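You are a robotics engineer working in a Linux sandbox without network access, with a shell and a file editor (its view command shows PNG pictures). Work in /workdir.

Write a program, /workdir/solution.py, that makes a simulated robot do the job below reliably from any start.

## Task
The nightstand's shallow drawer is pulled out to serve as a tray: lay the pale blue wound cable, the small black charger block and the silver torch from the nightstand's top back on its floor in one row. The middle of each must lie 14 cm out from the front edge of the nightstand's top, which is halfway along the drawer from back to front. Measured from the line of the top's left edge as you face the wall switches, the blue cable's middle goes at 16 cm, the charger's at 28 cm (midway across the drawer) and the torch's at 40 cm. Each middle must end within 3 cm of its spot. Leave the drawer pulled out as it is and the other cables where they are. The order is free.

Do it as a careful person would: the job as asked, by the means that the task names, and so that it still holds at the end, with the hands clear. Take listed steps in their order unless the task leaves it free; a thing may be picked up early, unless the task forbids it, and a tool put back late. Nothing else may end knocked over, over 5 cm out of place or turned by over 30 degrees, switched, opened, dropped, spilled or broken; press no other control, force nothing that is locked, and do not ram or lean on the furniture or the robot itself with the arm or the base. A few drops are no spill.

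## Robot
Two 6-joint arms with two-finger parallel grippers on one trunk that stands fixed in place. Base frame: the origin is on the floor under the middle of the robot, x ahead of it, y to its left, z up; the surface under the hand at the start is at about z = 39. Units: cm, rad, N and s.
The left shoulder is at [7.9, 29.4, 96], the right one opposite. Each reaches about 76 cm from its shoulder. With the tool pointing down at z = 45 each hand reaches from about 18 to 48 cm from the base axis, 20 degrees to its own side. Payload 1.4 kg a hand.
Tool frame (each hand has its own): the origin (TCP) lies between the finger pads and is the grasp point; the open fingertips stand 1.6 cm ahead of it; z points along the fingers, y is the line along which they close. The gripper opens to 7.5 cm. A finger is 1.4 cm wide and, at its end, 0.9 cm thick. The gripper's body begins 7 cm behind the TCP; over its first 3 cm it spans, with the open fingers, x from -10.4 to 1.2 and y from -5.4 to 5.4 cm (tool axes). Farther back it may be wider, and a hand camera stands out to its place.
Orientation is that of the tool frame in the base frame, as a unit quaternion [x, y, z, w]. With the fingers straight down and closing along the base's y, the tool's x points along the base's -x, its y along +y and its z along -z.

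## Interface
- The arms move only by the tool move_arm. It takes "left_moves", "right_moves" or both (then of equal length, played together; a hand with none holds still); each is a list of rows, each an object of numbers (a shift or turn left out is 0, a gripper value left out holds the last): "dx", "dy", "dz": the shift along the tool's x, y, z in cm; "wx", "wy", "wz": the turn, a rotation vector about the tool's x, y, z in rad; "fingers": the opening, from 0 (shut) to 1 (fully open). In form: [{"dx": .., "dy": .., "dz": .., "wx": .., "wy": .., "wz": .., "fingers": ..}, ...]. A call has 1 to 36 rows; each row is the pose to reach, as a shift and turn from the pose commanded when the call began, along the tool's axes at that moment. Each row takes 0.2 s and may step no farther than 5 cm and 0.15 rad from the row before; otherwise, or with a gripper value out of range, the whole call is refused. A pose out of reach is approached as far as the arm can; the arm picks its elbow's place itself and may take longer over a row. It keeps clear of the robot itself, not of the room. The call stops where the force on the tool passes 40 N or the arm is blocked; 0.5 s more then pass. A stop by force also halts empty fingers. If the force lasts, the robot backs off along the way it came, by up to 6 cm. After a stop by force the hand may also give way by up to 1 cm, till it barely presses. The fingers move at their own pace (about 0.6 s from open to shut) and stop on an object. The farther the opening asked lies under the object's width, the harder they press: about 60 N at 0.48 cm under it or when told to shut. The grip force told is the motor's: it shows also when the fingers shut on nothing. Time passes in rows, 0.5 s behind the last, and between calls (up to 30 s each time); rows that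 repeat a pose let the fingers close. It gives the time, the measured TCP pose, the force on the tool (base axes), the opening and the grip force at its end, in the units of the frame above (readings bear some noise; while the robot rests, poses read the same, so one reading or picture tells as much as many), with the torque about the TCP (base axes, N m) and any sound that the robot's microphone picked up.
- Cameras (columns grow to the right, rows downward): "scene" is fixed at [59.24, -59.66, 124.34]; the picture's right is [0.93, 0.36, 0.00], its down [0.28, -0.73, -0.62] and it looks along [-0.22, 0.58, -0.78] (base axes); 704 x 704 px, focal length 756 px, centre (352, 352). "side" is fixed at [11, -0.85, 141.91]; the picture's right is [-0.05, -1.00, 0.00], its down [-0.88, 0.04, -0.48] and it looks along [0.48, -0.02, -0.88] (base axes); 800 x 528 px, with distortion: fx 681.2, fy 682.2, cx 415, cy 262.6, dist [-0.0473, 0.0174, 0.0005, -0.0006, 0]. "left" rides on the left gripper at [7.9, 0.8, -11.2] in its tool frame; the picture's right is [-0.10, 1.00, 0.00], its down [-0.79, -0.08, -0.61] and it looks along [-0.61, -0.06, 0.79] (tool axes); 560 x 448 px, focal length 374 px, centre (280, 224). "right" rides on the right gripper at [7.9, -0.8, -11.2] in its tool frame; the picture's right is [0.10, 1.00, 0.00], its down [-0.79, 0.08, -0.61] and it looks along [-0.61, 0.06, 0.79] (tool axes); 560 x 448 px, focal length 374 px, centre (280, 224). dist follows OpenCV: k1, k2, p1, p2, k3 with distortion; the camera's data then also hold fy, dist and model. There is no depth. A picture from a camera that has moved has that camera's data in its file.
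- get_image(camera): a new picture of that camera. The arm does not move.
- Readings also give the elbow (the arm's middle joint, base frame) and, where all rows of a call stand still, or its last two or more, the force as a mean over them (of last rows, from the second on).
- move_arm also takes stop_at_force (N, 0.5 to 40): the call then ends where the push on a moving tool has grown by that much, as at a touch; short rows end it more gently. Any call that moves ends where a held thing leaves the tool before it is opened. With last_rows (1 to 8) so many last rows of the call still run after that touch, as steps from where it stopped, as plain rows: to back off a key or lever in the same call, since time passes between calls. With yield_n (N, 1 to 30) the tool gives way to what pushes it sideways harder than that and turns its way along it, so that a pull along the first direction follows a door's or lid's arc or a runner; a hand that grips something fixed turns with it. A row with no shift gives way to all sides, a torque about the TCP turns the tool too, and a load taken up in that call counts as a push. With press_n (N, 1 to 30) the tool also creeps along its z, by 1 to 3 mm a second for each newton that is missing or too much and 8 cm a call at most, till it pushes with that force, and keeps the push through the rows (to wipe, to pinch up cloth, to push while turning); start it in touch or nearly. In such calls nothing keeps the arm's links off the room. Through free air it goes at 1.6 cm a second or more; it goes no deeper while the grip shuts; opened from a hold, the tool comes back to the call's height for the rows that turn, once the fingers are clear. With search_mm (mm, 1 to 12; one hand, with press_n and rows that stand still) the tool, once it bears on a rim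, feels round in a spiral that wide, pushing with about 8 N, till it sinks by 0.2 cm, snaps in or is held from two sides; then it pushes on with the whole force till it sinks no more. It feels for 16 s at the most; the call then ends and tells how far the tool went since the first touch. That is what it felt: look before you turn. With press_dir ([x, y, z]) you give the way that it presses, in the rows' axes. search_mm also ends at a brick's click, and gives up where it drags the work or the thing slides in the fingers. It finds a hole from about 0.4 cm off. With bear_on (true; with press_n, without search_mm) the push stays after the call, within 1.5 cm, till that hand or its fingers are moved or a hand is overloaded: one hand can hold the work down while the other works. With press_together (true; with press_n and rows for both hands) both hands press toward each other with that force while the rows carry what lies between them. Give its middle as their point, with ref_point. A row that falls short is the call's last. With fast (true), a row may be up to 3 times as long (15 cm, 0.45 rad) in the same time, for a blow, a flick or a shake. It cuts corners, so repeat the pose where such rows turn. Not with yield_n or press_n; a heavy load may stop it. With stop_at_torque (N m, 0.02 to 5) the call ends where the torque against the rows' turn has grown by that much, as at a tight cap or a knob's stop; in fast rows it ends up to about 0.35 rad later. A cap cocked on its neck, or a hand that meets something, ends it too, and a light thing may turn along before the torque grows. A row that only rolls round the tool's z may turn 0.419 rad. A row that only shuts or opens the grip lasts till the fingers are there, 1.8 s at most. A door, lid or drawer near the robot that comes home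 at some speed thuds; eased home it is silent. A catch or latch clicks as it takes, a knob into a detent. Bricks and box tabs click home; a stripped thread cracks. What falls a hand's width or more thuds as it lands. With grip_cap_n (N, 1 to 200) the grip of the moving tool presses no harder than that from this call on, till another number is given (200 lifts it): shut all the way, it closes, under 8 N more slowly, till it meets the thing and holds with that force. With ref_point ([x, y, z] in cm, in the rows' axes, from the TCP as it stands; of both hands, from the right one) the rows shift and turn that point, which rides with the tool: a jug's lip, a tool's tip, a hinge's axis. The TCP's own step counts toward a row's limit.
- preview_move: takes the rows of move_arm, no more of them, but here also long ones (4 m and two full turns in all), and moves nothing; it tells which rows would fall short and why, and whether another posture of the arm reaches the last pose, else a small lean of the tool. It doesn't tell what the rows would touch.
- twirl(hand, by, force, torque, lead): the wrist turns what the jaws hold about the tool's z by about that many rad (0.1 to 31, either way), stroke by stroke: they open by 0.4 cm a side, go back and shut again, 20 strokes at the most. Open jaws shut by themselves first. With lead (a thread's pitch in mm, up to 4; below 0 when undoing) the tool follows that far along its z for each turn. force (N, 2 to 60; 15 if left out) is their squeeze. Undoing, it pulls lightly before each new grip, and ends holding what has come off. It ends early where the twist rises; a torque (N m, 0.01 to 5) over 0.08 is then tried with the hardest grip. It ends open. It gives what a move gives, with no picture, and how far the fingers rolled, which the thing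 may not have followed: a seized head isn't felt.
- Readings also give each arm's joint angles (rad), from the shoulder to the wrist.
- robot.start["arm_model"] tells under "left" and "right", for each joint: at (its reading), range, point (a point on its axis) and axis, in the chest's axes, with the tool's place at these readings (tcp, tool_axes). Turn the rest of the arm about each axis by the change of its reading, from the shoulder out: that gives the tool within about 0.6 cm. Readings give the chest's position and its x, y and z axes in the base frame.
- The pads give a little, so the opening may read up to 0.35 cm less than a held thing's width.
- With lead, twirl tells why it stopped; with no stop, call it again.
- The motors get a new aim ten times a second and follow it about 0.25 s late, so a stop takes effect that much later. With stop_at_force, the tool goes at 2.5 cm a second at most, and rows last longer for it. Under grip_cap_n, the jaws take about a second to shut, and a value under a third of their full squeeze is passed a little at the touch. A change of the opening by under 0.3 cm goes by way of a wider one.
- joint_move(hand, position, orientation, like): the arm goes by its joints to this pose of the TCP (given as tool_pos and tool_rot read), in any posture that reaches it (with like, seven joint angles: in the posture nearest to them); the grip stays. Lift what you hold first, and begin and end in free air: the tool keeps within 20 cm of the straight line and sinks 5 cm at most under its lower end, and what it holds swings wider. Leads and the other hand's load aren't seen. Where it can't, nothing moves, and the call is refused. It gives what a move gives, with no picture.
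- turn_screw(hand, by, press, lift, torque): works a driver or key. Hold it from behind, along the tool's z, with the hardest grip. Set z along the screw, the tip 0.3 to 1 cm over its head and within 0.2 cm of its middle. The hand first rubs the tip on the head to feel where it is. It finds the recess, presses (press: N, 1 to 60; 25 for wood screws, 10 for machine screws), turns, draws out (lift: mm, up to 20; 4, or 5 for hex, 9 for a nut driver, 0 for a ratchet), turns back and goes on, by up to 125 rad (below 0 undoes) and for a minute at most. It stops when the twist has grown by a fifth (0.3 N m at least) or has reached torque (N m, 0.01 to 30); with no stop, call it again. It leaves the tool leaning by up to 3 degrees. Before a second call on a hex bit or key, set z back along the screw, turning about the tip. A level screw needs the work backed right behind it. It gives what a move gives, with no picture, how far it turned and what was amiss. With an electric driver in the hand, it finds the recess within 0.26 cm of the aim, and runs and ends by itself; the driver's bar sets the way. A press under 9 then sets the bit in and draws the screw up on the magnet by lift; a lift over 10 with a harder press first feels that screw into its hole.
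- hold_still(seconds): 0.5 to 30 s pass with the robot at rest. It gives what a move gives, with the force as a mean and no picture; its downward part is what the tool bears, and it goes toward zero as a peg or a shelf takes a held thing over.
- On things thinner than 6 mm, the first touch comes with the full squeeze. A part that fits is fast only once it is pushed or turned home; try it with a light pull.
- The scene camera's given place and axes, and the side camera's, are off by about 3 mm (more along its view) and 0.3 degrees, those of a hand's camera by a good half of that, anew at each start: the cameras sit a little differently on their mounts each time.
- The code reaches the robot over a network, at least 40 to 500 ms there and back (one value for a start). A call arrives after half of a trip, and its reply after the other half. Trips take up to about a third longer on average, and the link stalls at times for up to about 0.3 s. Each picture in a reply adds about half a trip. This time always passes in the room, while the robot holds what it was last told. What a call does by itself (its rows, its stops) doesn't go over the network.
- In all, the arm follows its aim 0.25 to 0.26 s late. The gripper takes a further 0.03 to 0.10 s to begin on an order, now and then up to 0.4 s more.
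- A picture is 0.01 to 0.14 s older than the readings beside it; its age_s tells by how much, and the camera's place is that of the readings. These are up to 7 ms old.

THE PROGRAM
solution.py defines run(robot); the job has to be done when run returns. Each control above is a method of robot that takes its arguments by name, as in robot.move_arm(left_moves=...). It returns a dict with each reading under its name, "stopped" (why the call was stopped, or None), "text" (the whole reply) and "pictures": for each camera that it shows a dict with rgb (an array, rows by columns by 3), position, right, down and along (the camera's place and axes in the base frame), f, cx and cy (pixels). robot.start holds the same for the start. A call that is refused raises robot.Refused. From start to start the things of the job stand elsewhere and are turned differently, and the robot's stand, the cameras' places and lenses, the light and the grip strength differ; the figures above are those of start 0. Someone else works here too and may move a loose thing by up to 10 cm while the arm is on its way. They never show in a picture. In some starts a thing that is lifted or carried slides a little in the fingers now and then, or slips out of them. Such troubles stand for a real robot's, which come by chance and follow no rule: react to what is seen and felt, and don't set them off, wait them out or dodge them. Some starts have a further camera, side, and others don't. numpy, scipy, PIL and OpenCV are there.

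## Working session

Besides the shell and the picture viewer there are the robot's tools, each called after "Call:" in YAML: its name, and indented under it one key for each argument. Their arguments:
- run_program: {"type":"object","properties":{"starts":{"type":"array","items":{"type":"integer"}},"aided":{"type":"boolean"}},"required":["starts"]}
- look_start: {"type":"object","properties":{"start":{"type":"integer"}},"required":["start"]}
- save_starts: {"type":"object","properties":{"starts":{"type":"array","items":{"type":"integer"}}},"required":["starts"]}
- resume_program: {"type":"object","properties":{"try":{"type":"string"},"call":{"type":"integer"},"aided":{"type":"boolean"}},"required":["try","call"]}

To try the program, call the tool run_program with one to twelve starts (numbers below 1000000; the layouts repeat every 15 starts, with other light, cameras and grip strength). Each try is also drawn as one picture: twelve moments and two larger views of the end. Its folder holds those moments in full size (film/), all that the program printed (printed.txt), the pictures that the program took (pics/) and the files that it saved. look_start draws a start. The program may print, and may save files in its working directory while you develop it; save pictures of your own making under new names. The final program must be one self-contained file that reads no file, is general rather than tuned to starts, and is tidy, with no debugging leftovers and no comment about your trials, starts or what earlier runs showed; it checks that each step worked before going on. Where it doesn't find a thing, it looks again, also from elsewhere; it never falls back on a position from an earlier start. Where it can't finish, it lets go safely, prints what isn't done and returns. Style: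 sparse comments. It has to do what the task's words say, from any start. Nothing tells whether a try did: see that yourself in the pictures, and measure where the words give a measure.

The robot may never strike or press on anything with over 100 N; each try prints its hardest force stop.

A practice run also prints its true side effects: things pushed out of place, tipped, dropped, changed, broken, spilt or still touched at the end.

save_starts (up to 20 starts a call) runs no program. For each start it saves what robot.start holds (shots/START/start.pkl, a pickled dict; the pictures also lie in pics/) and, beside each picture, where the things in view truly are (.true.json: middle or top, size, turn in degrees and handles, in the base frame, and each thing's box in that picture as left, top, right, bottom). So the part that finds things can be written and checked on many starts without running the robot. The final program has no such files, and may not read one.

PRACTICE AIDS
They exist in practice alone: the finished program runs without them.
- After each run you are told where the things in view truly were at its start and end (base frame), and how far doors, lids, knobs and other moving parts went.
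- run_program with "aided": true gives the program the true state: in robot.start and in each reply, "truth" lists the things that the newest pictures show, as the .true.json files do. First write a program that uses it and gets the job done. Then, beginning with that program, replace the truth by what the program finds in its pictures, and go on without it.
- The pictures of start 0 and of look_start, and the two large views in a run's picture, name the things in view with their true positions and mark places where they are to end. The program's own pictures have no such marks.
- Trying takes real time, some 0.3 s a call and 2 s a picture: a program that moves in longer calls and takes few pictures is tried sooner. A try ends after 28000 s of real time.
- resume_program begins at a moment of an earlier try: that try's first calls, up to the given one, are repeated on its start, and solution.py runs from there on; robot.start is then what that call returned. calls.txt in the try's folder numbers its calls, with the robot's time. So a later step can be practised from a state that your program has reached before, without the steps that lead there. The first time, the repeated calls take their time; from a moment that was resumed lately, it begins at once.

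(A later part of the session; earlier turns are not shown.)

View /tmp/m_scene.png

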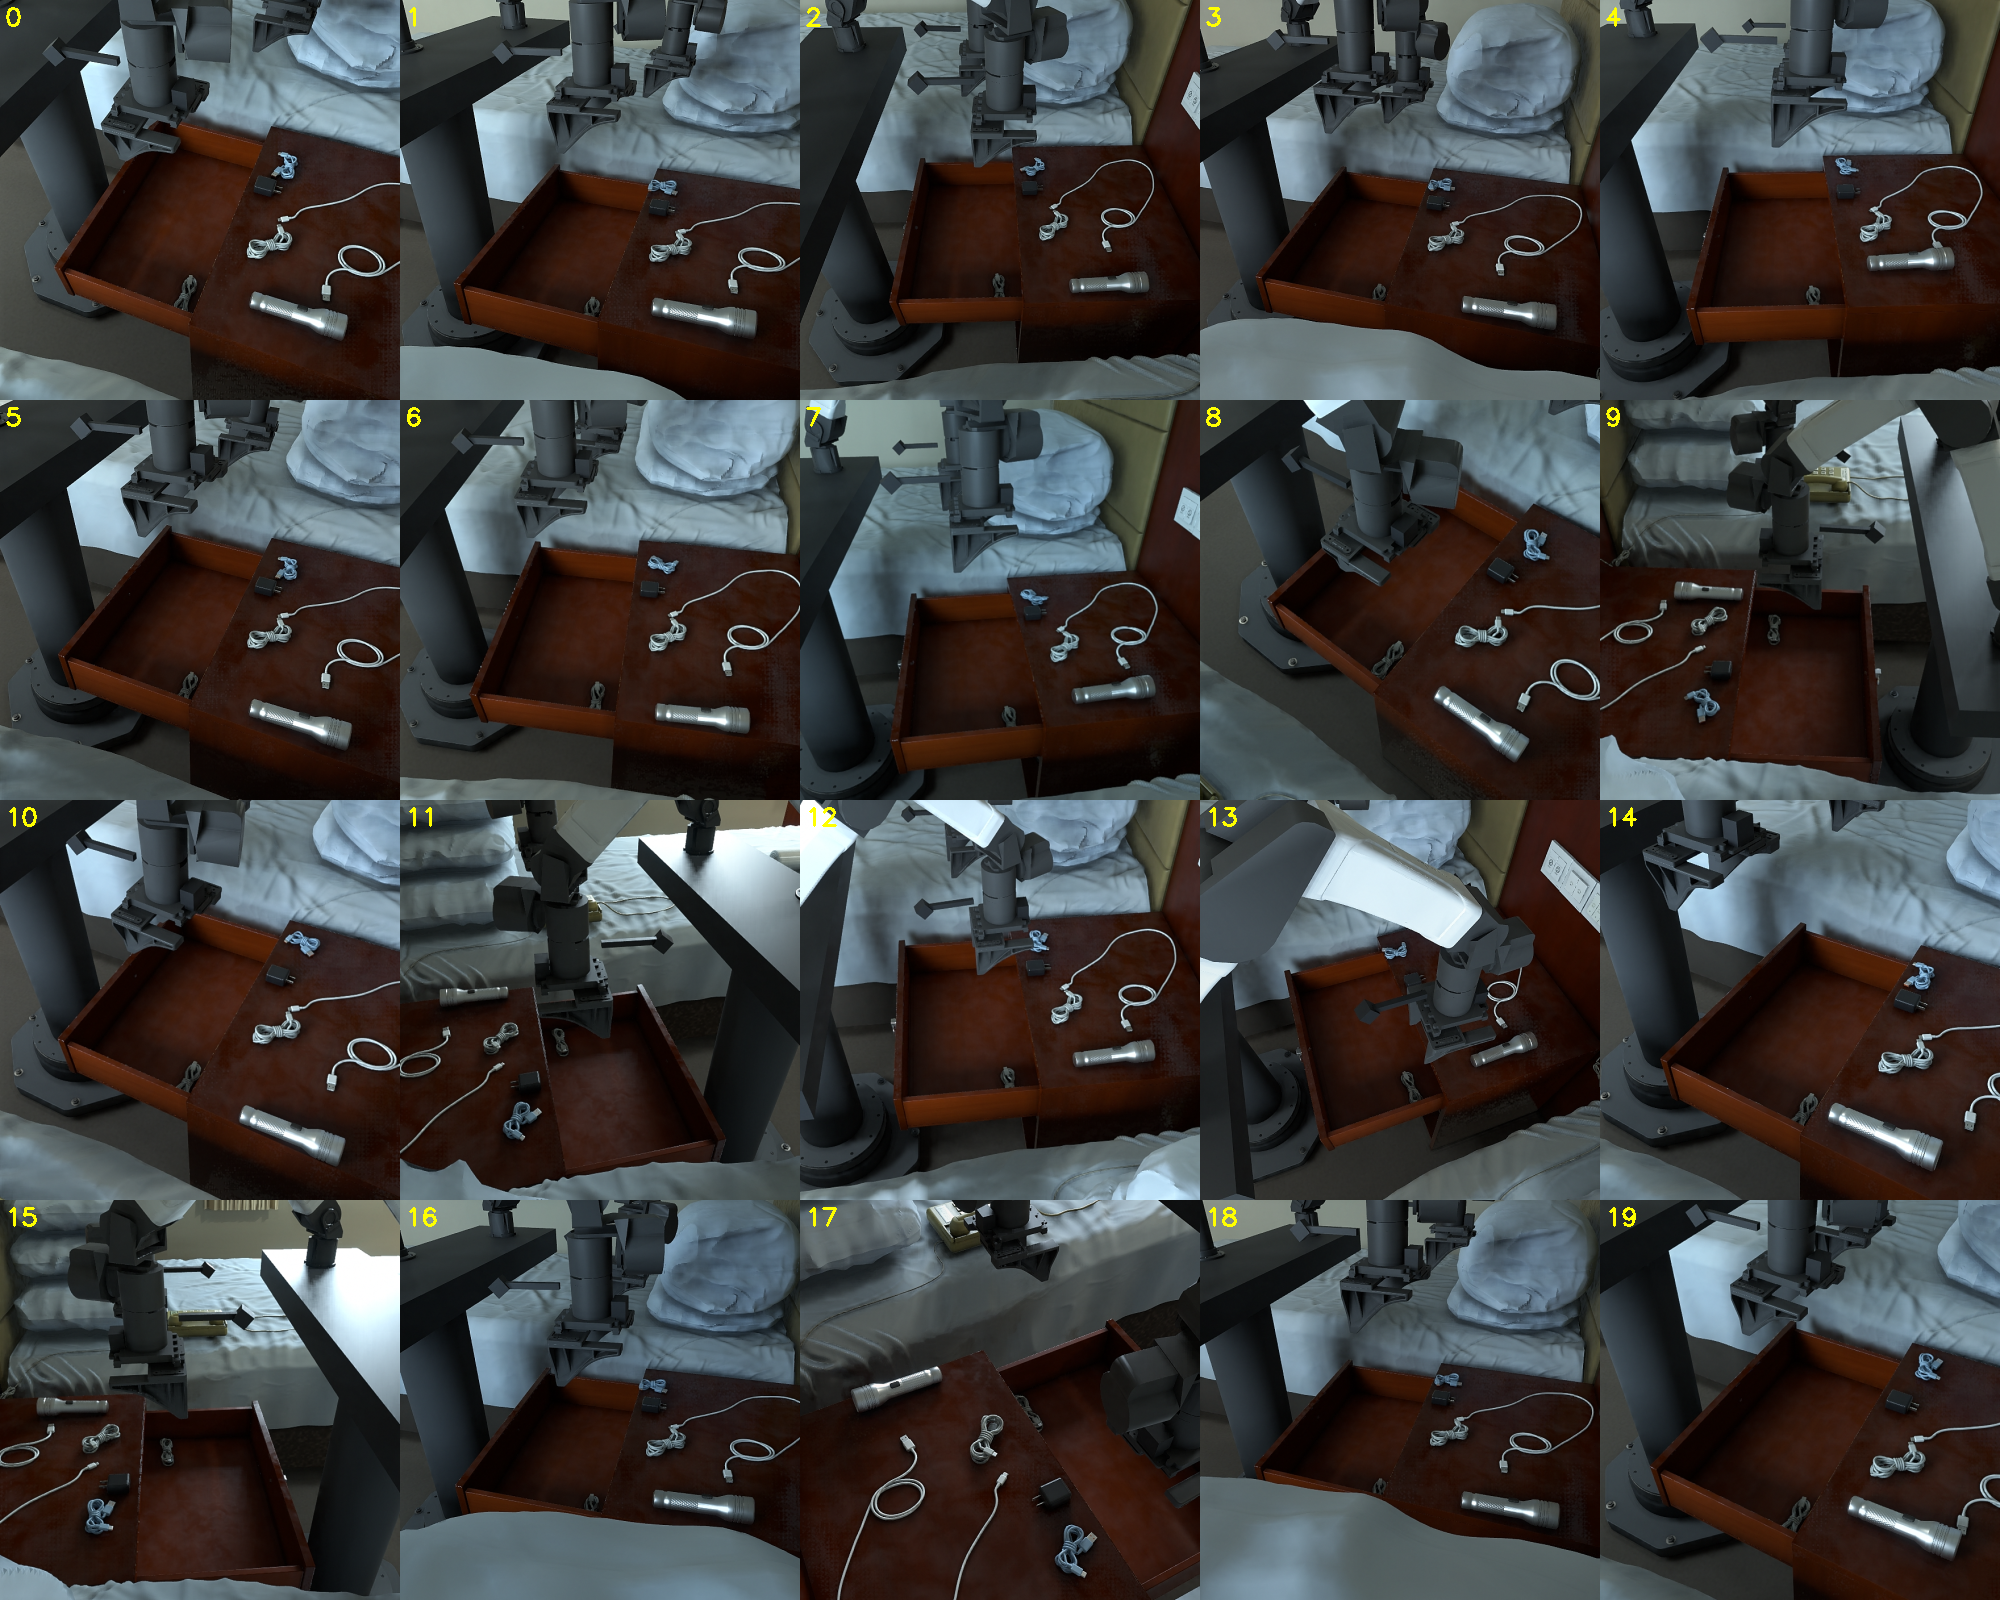

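View /tmp/m_side.png

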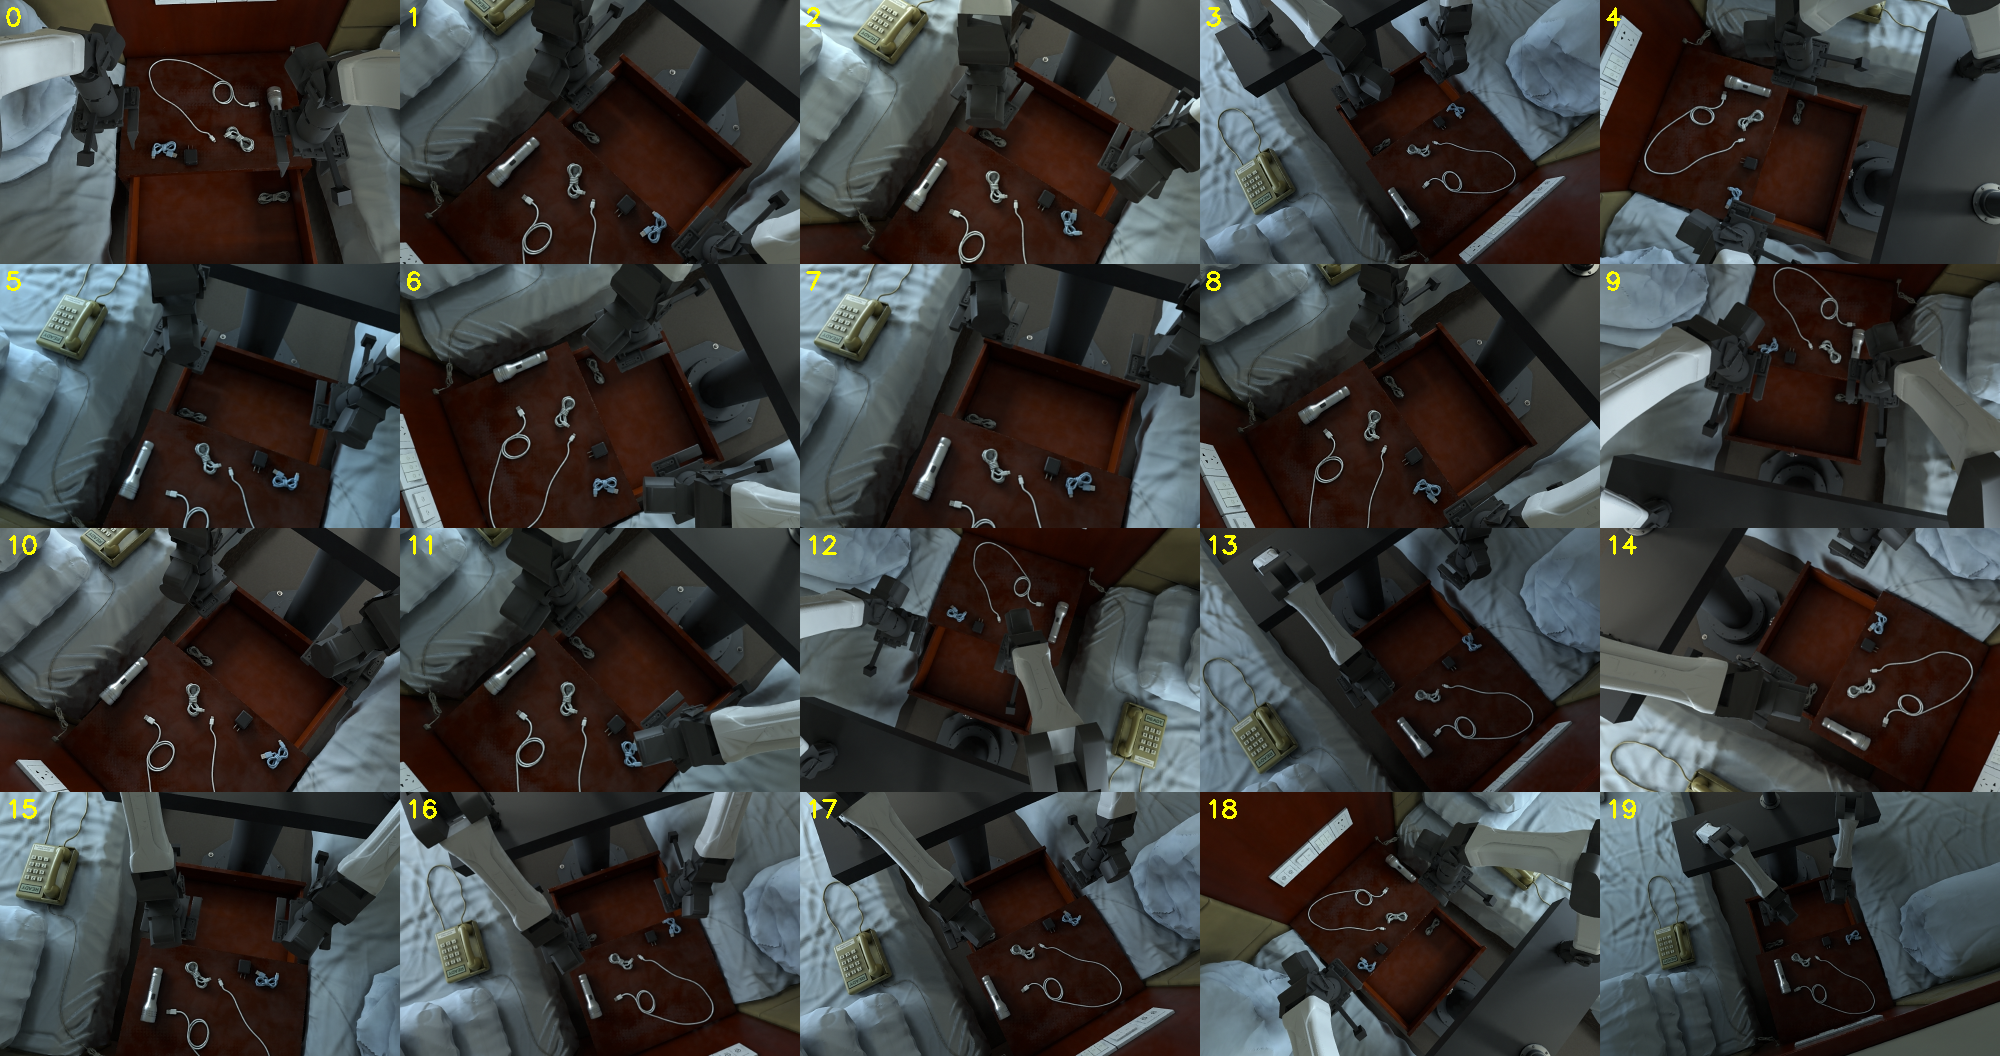

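```bash
mkdir -p /workdir/dev && cd /workdir/dev; cat > lib.py <<'E'
import pickle, json, glob, numpy as np, cv2
def load(i): return pickle.load(open(f'/workdir/shots/{i}/start.pkl','rb'))
def truth(i):
    seen={}
    for f in glob.glob(f'/workdir/shots/{i}/pics/*.true.json'):
        for t in json.load(open(f))['things']:
            n=t['name']
            if n=='wound cable': n={7.4:'blue',9.6:'white',10.2:'dark'}[t['size'][0]]
            if n=='nightstand drawer': n='floor' if 'top' in t else 'drawer'
            seen[n]=t
    return seen
def project(p,P):
    P=np.asarray(P,float)-p['position']
    z=P@p['along']; x=P@p['right']/z; y=P@p['down']/z
    if 'dist' in p:
        k1,k2,p1,p2,k3=p['dist']; r=x*x+y*y; g=1+r*(k1+r*(k2+r*k3))
        x,y=x*g+2*p1*x*y+p2*(r+2*x*x), y*g+p1*(r+2*y*y)+2*p2*x*y
    return np.stack([p['f']*x+p['cx'],p.get('fy',p['f'])*y+p['cy']],-1)
def rect(p,z,x0,x1,y0,y1,s=10):
    xs=x1-(np.arange(int((x1-x0)*s))+.5)/s; ys=y1-(np.arange(int((y1-y0)*s))+.5)/s
    X,Y=np.meshgrid(xs,ys,indexing='ij')
    uv=project(p,np.stack([X,Y,np.full_like(X,z)],-1)).astype(np.float32)-.5
    return cv2.remap(p['rgb'],uv[...,0],uv[...,1],cv2.INTER_CUBIC)
def gam(im,g=.6): return (255*(im/255.)**g).astype(np.uint8)
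def save(n,im): cv2.imwrite(n,np.ascontiguousarray(im[...,::-1]) if im.ndim==3 else im)
E
python3 -c "
from lib import *
ims=[]
for i,c in ((2,'scene'),(4,'side'),(11,'scene')):
    s=load(i); t=truth(i)['floor']['top']; ex=t[0]+14; cy=t[1]
    im=gam(rect(s['pictures'][c],52,ex-40,ex+55,cy-33,cy+33,10)).copy()
    for x in range(-40,56,10): cv2.line(im,(0,(55-x)*10),(20,(55-x)*10),(0,255,0)); cv2.putText(im,str(x),(22,(55-x)*10),0,.4,(0,255,0))
    for y in (-28,28): cv2.line(im,((33-y)*10,0),((33-y)*10,60),(0,255,0)); cv2.line(im,((33-y)*10,600),((33-y)*10,660),(0,255,0))
    ims.append(im)
save('/tmp/a.png',np.hstack(ims))
"
```

```text
(no output)
```

View /tmp/a.png

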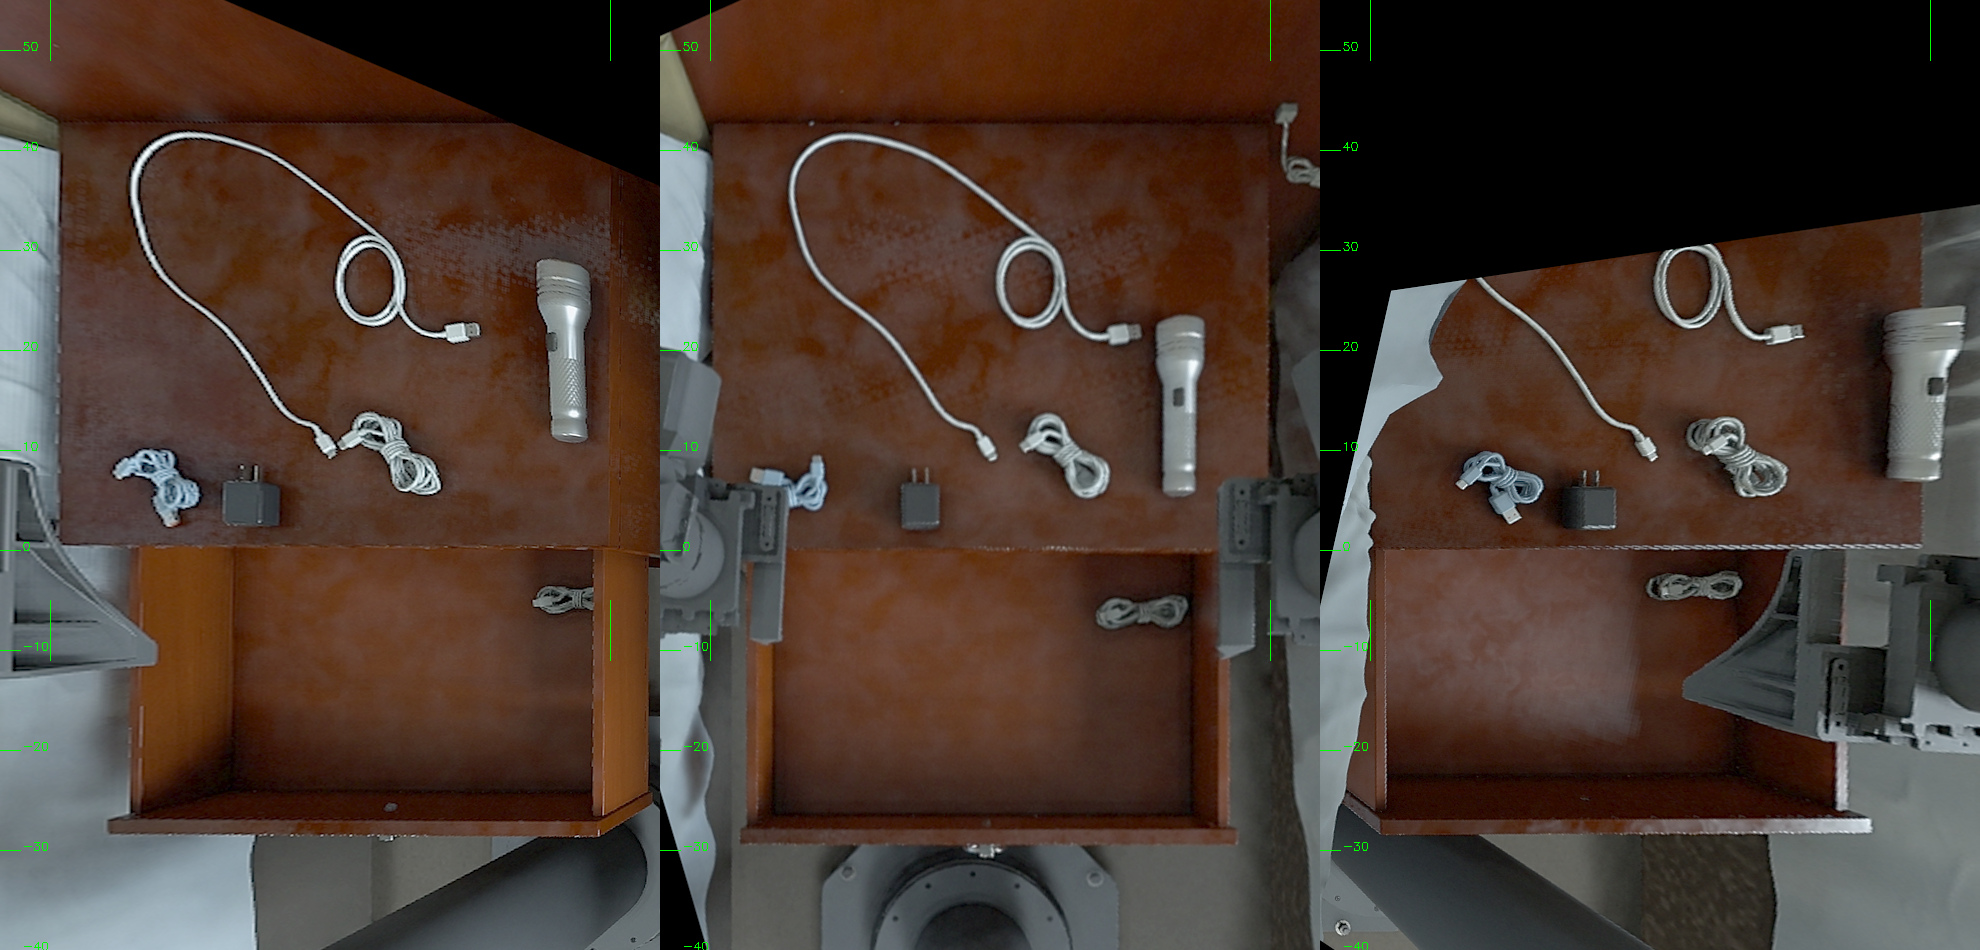

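```bash
cd /workdir/dev; cat > wf.py <<'E'
from lib import *
import sys
def box(x0,x1,y0,y1,z0,z1):
    c=[(x,y,z) for x in (x0,x1) for y in (y0,y1) for z in (z0,z1)]
    return [(c[a],c[b]) for a in range(8) for b in range(a+1,8) if bin(a^b).count('1')==1]
L=box(0,43,-28,28,50,52)+box(-30,-28.2,-25.7,25.7,37.6,48.4)+box(-28.2,0,23.55,24.75,38,47.4)+box(-28.2,0,-24.75,-23.55,38,47.4)
ims=[]
for i,c in ((4,'scene'),(11,'scene')):
    s=load(i); t=truth(i)['floor']['top']; o=np.array([t[0]+14,t[1],0]); p=s['pictures'][c]
    im=cv2.resize(gam(p['rgb']),None,fx=2,fy=2,interpolation=cv2.INTER_CUBIC)
    for a,b in L:
        uv=project(p,np.linspace(a,b,25)+o)*2
        for u in uv: cv2.circle(im,(int(u[0]),int(u[1])),1,(0,255,0),-1)
    save(f'/tmp/w{i}.png',im)
E
python3 wf.py
```

```text
(no output)
```

View /tmp/w4.png

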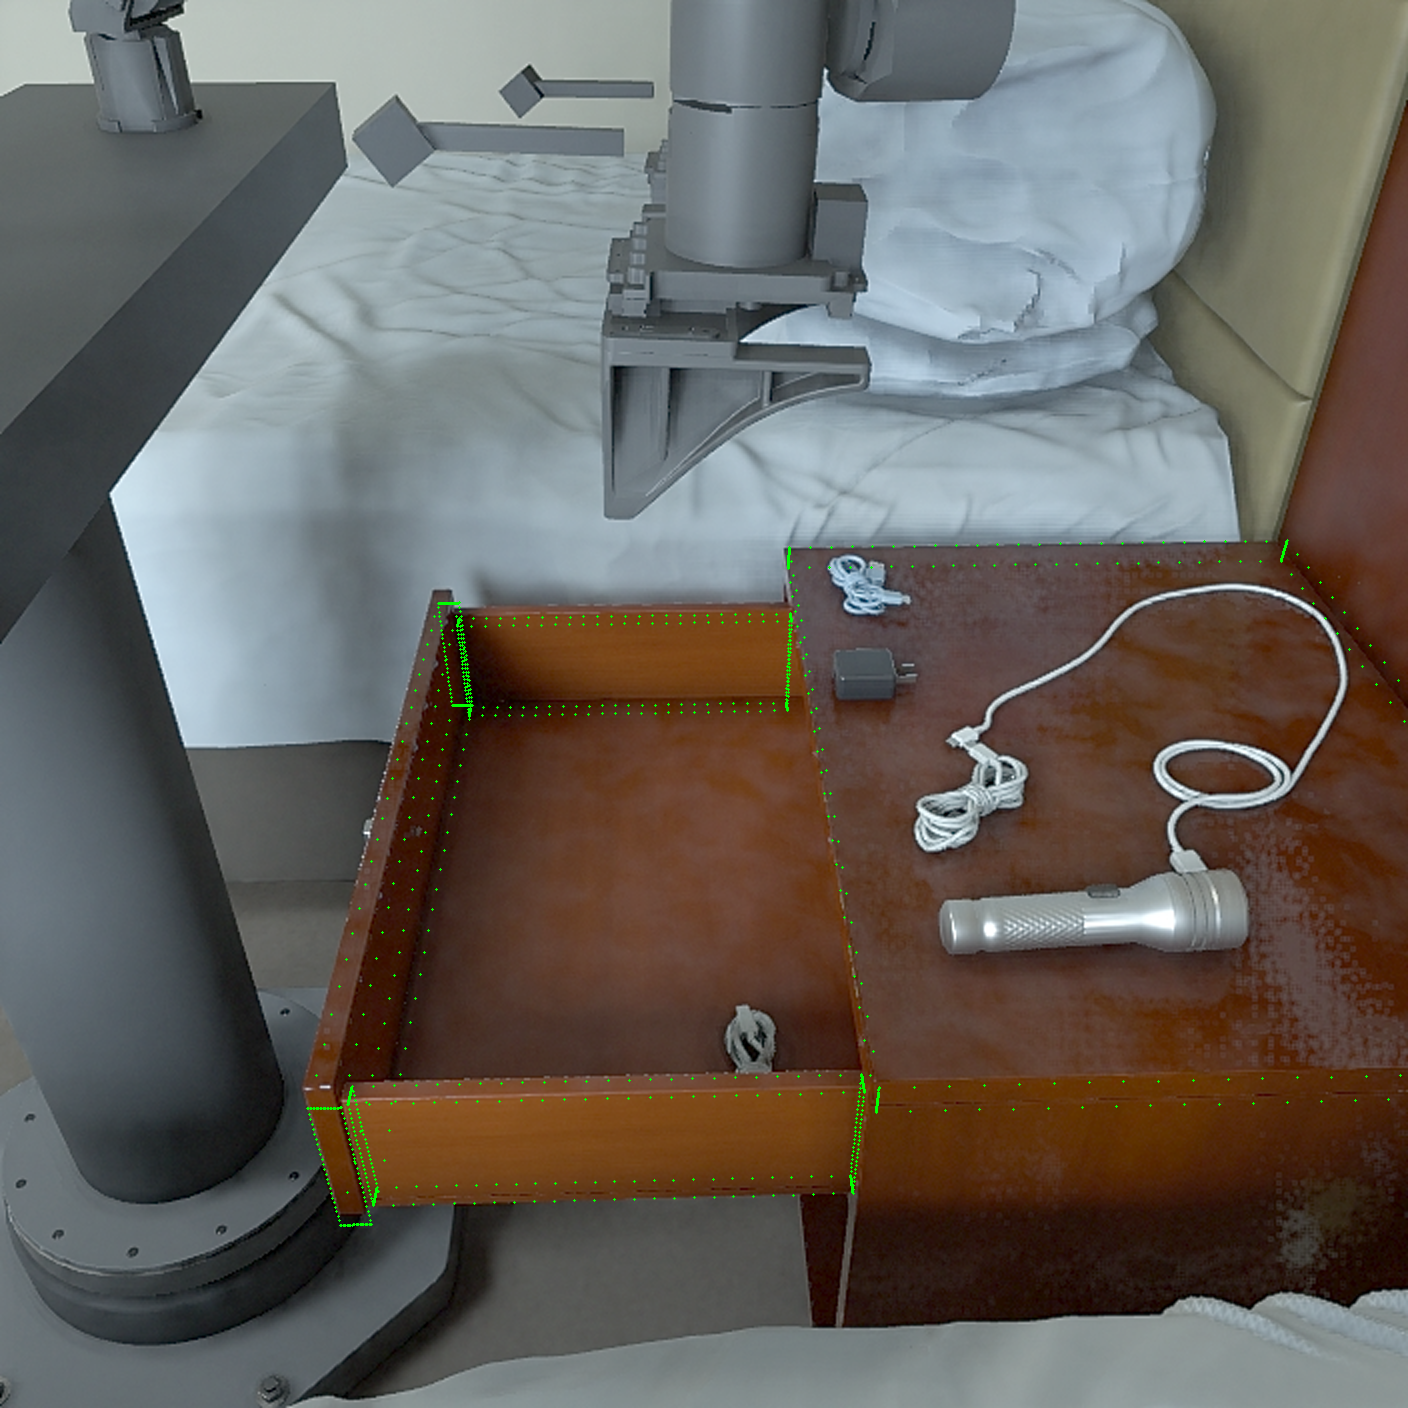

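View /tmp/w11.png

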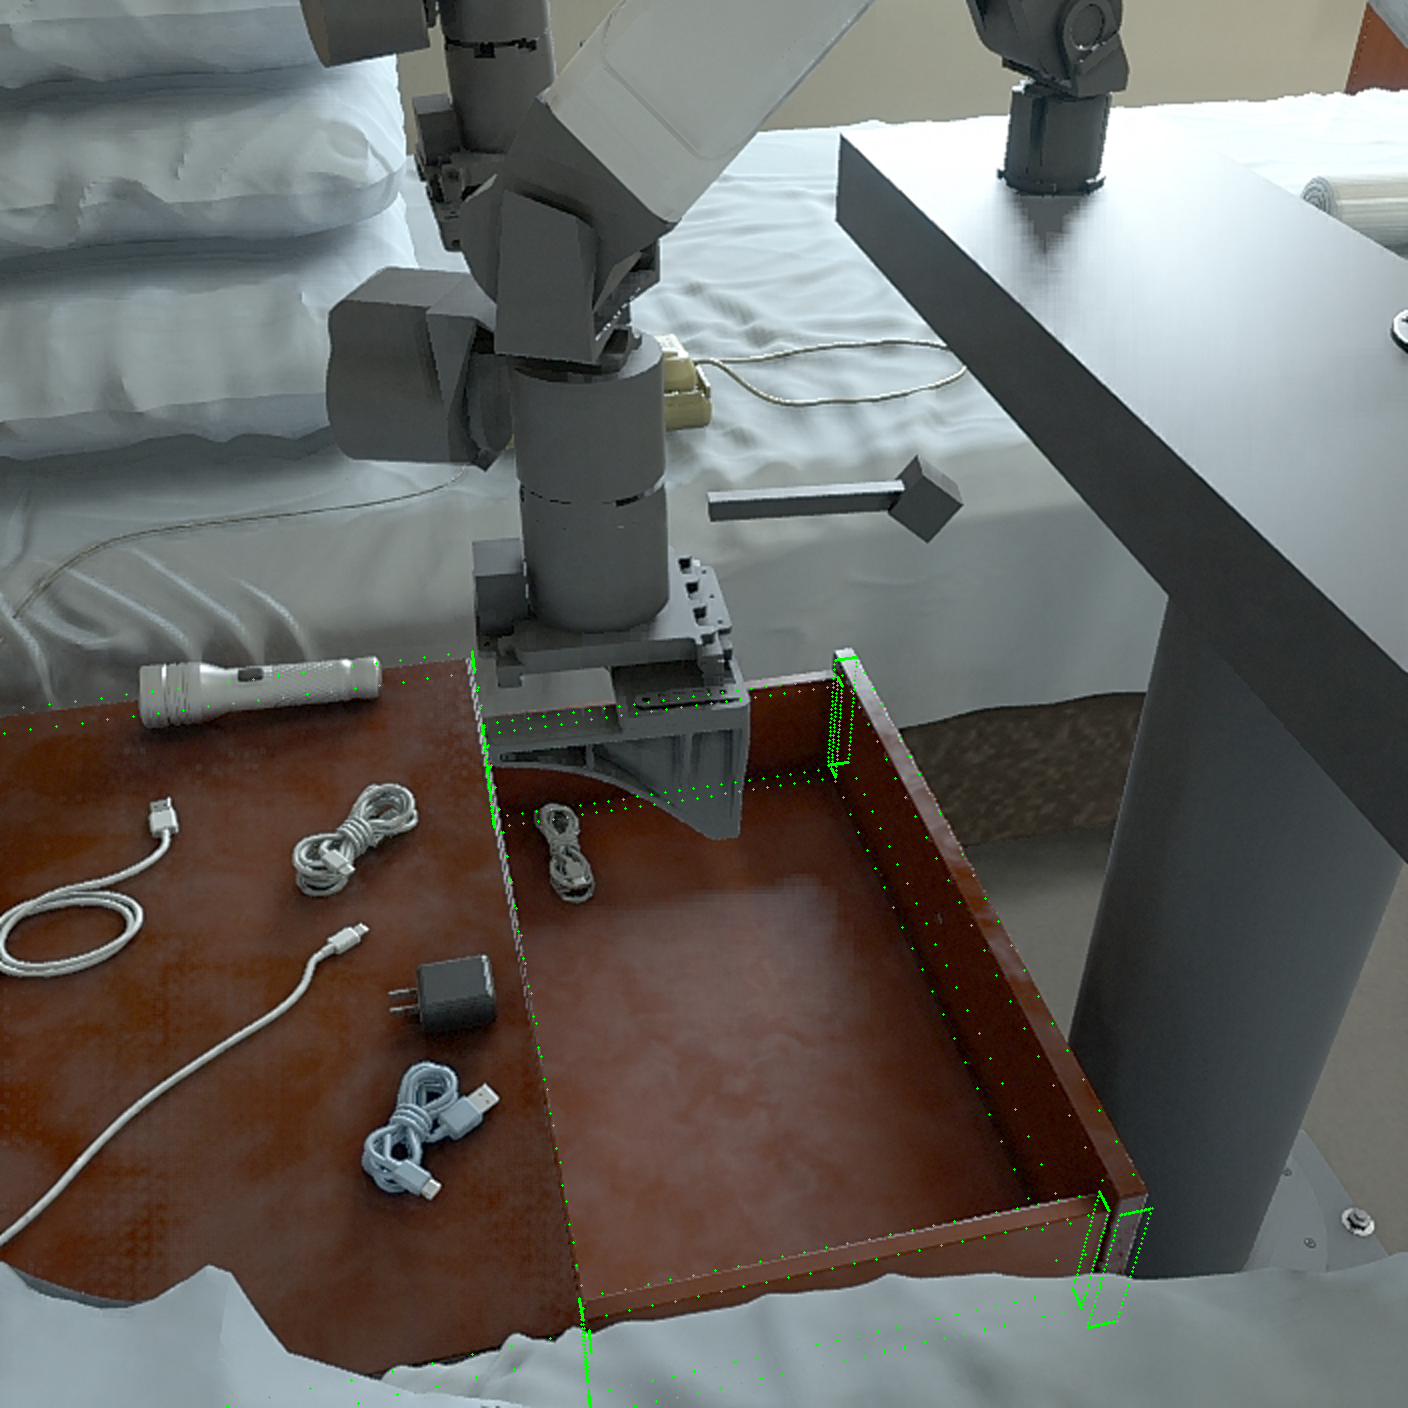

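```bash
cd /workdir/dev; cat > hand.py <<'E'
from lib import *
from scipy.spatial.transform import Rotation as Rot
ims=[]
for i,h,yo in ((4,'right',-0.8),(2,'right',-0.8),(4,'right',-5.0)):
    s=load(i); p=s['pictures']['scene']; T=np.array(s[h+'_tool_pos']); R=Rot.from_quat(s[h+'_tool_rot']).as_matrix()
    k=20
    xs=15-(np.arange(30*k)+.5)/k; zs=-26+(np.arange(30*k)+.5)/k
    Z,X=np.meshgrid(zs,xs,indexing='ij')
    P=np.stack([X,np.full_like(X,yo),Z],-1)@R.T+T
    uv=project(p,P).astype(np.float32)-.5
    im=gam(cv2.remap(p['rgb'],uv[...,0],uv[...,1],cv2.INTER_CUBIC)).copy()
    for x in range(-15,16,5):
        for z in range(-25,5,5): cv2.drawMarker(im,((15-x)*k,(z+26)*k),(0,255,0) if (x,z)!=(0,0) else (255,0,0),0,8)
    cv2.circle(im,(int((15-7.9)*k),int((26-11.2)*k)),4,(255,0,0))
    ims.append(im)
save('/tmp/a.png',np.hstack(ims))
E
python3 hand.py
python3 -c "
from lib import *
ims=[]
for i in range(20):
    s=load(i); im=np.hstack([s['pictures']['right']['rgb'],s['pictures']['left']['rgb']]); im=cv2.resize(gam(im,.7),(500,200),interpolation=cv2.INTER_AREA); cv2.putText(im,str(i),(5,25),0,.8,(255,255,0),2); ims.append(im)
save('/tmp/b.png',np.vstack([np.hstack(ims[r*4:r*4+4]) for r in range(5)]))
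"
```

```text
(no output)
```

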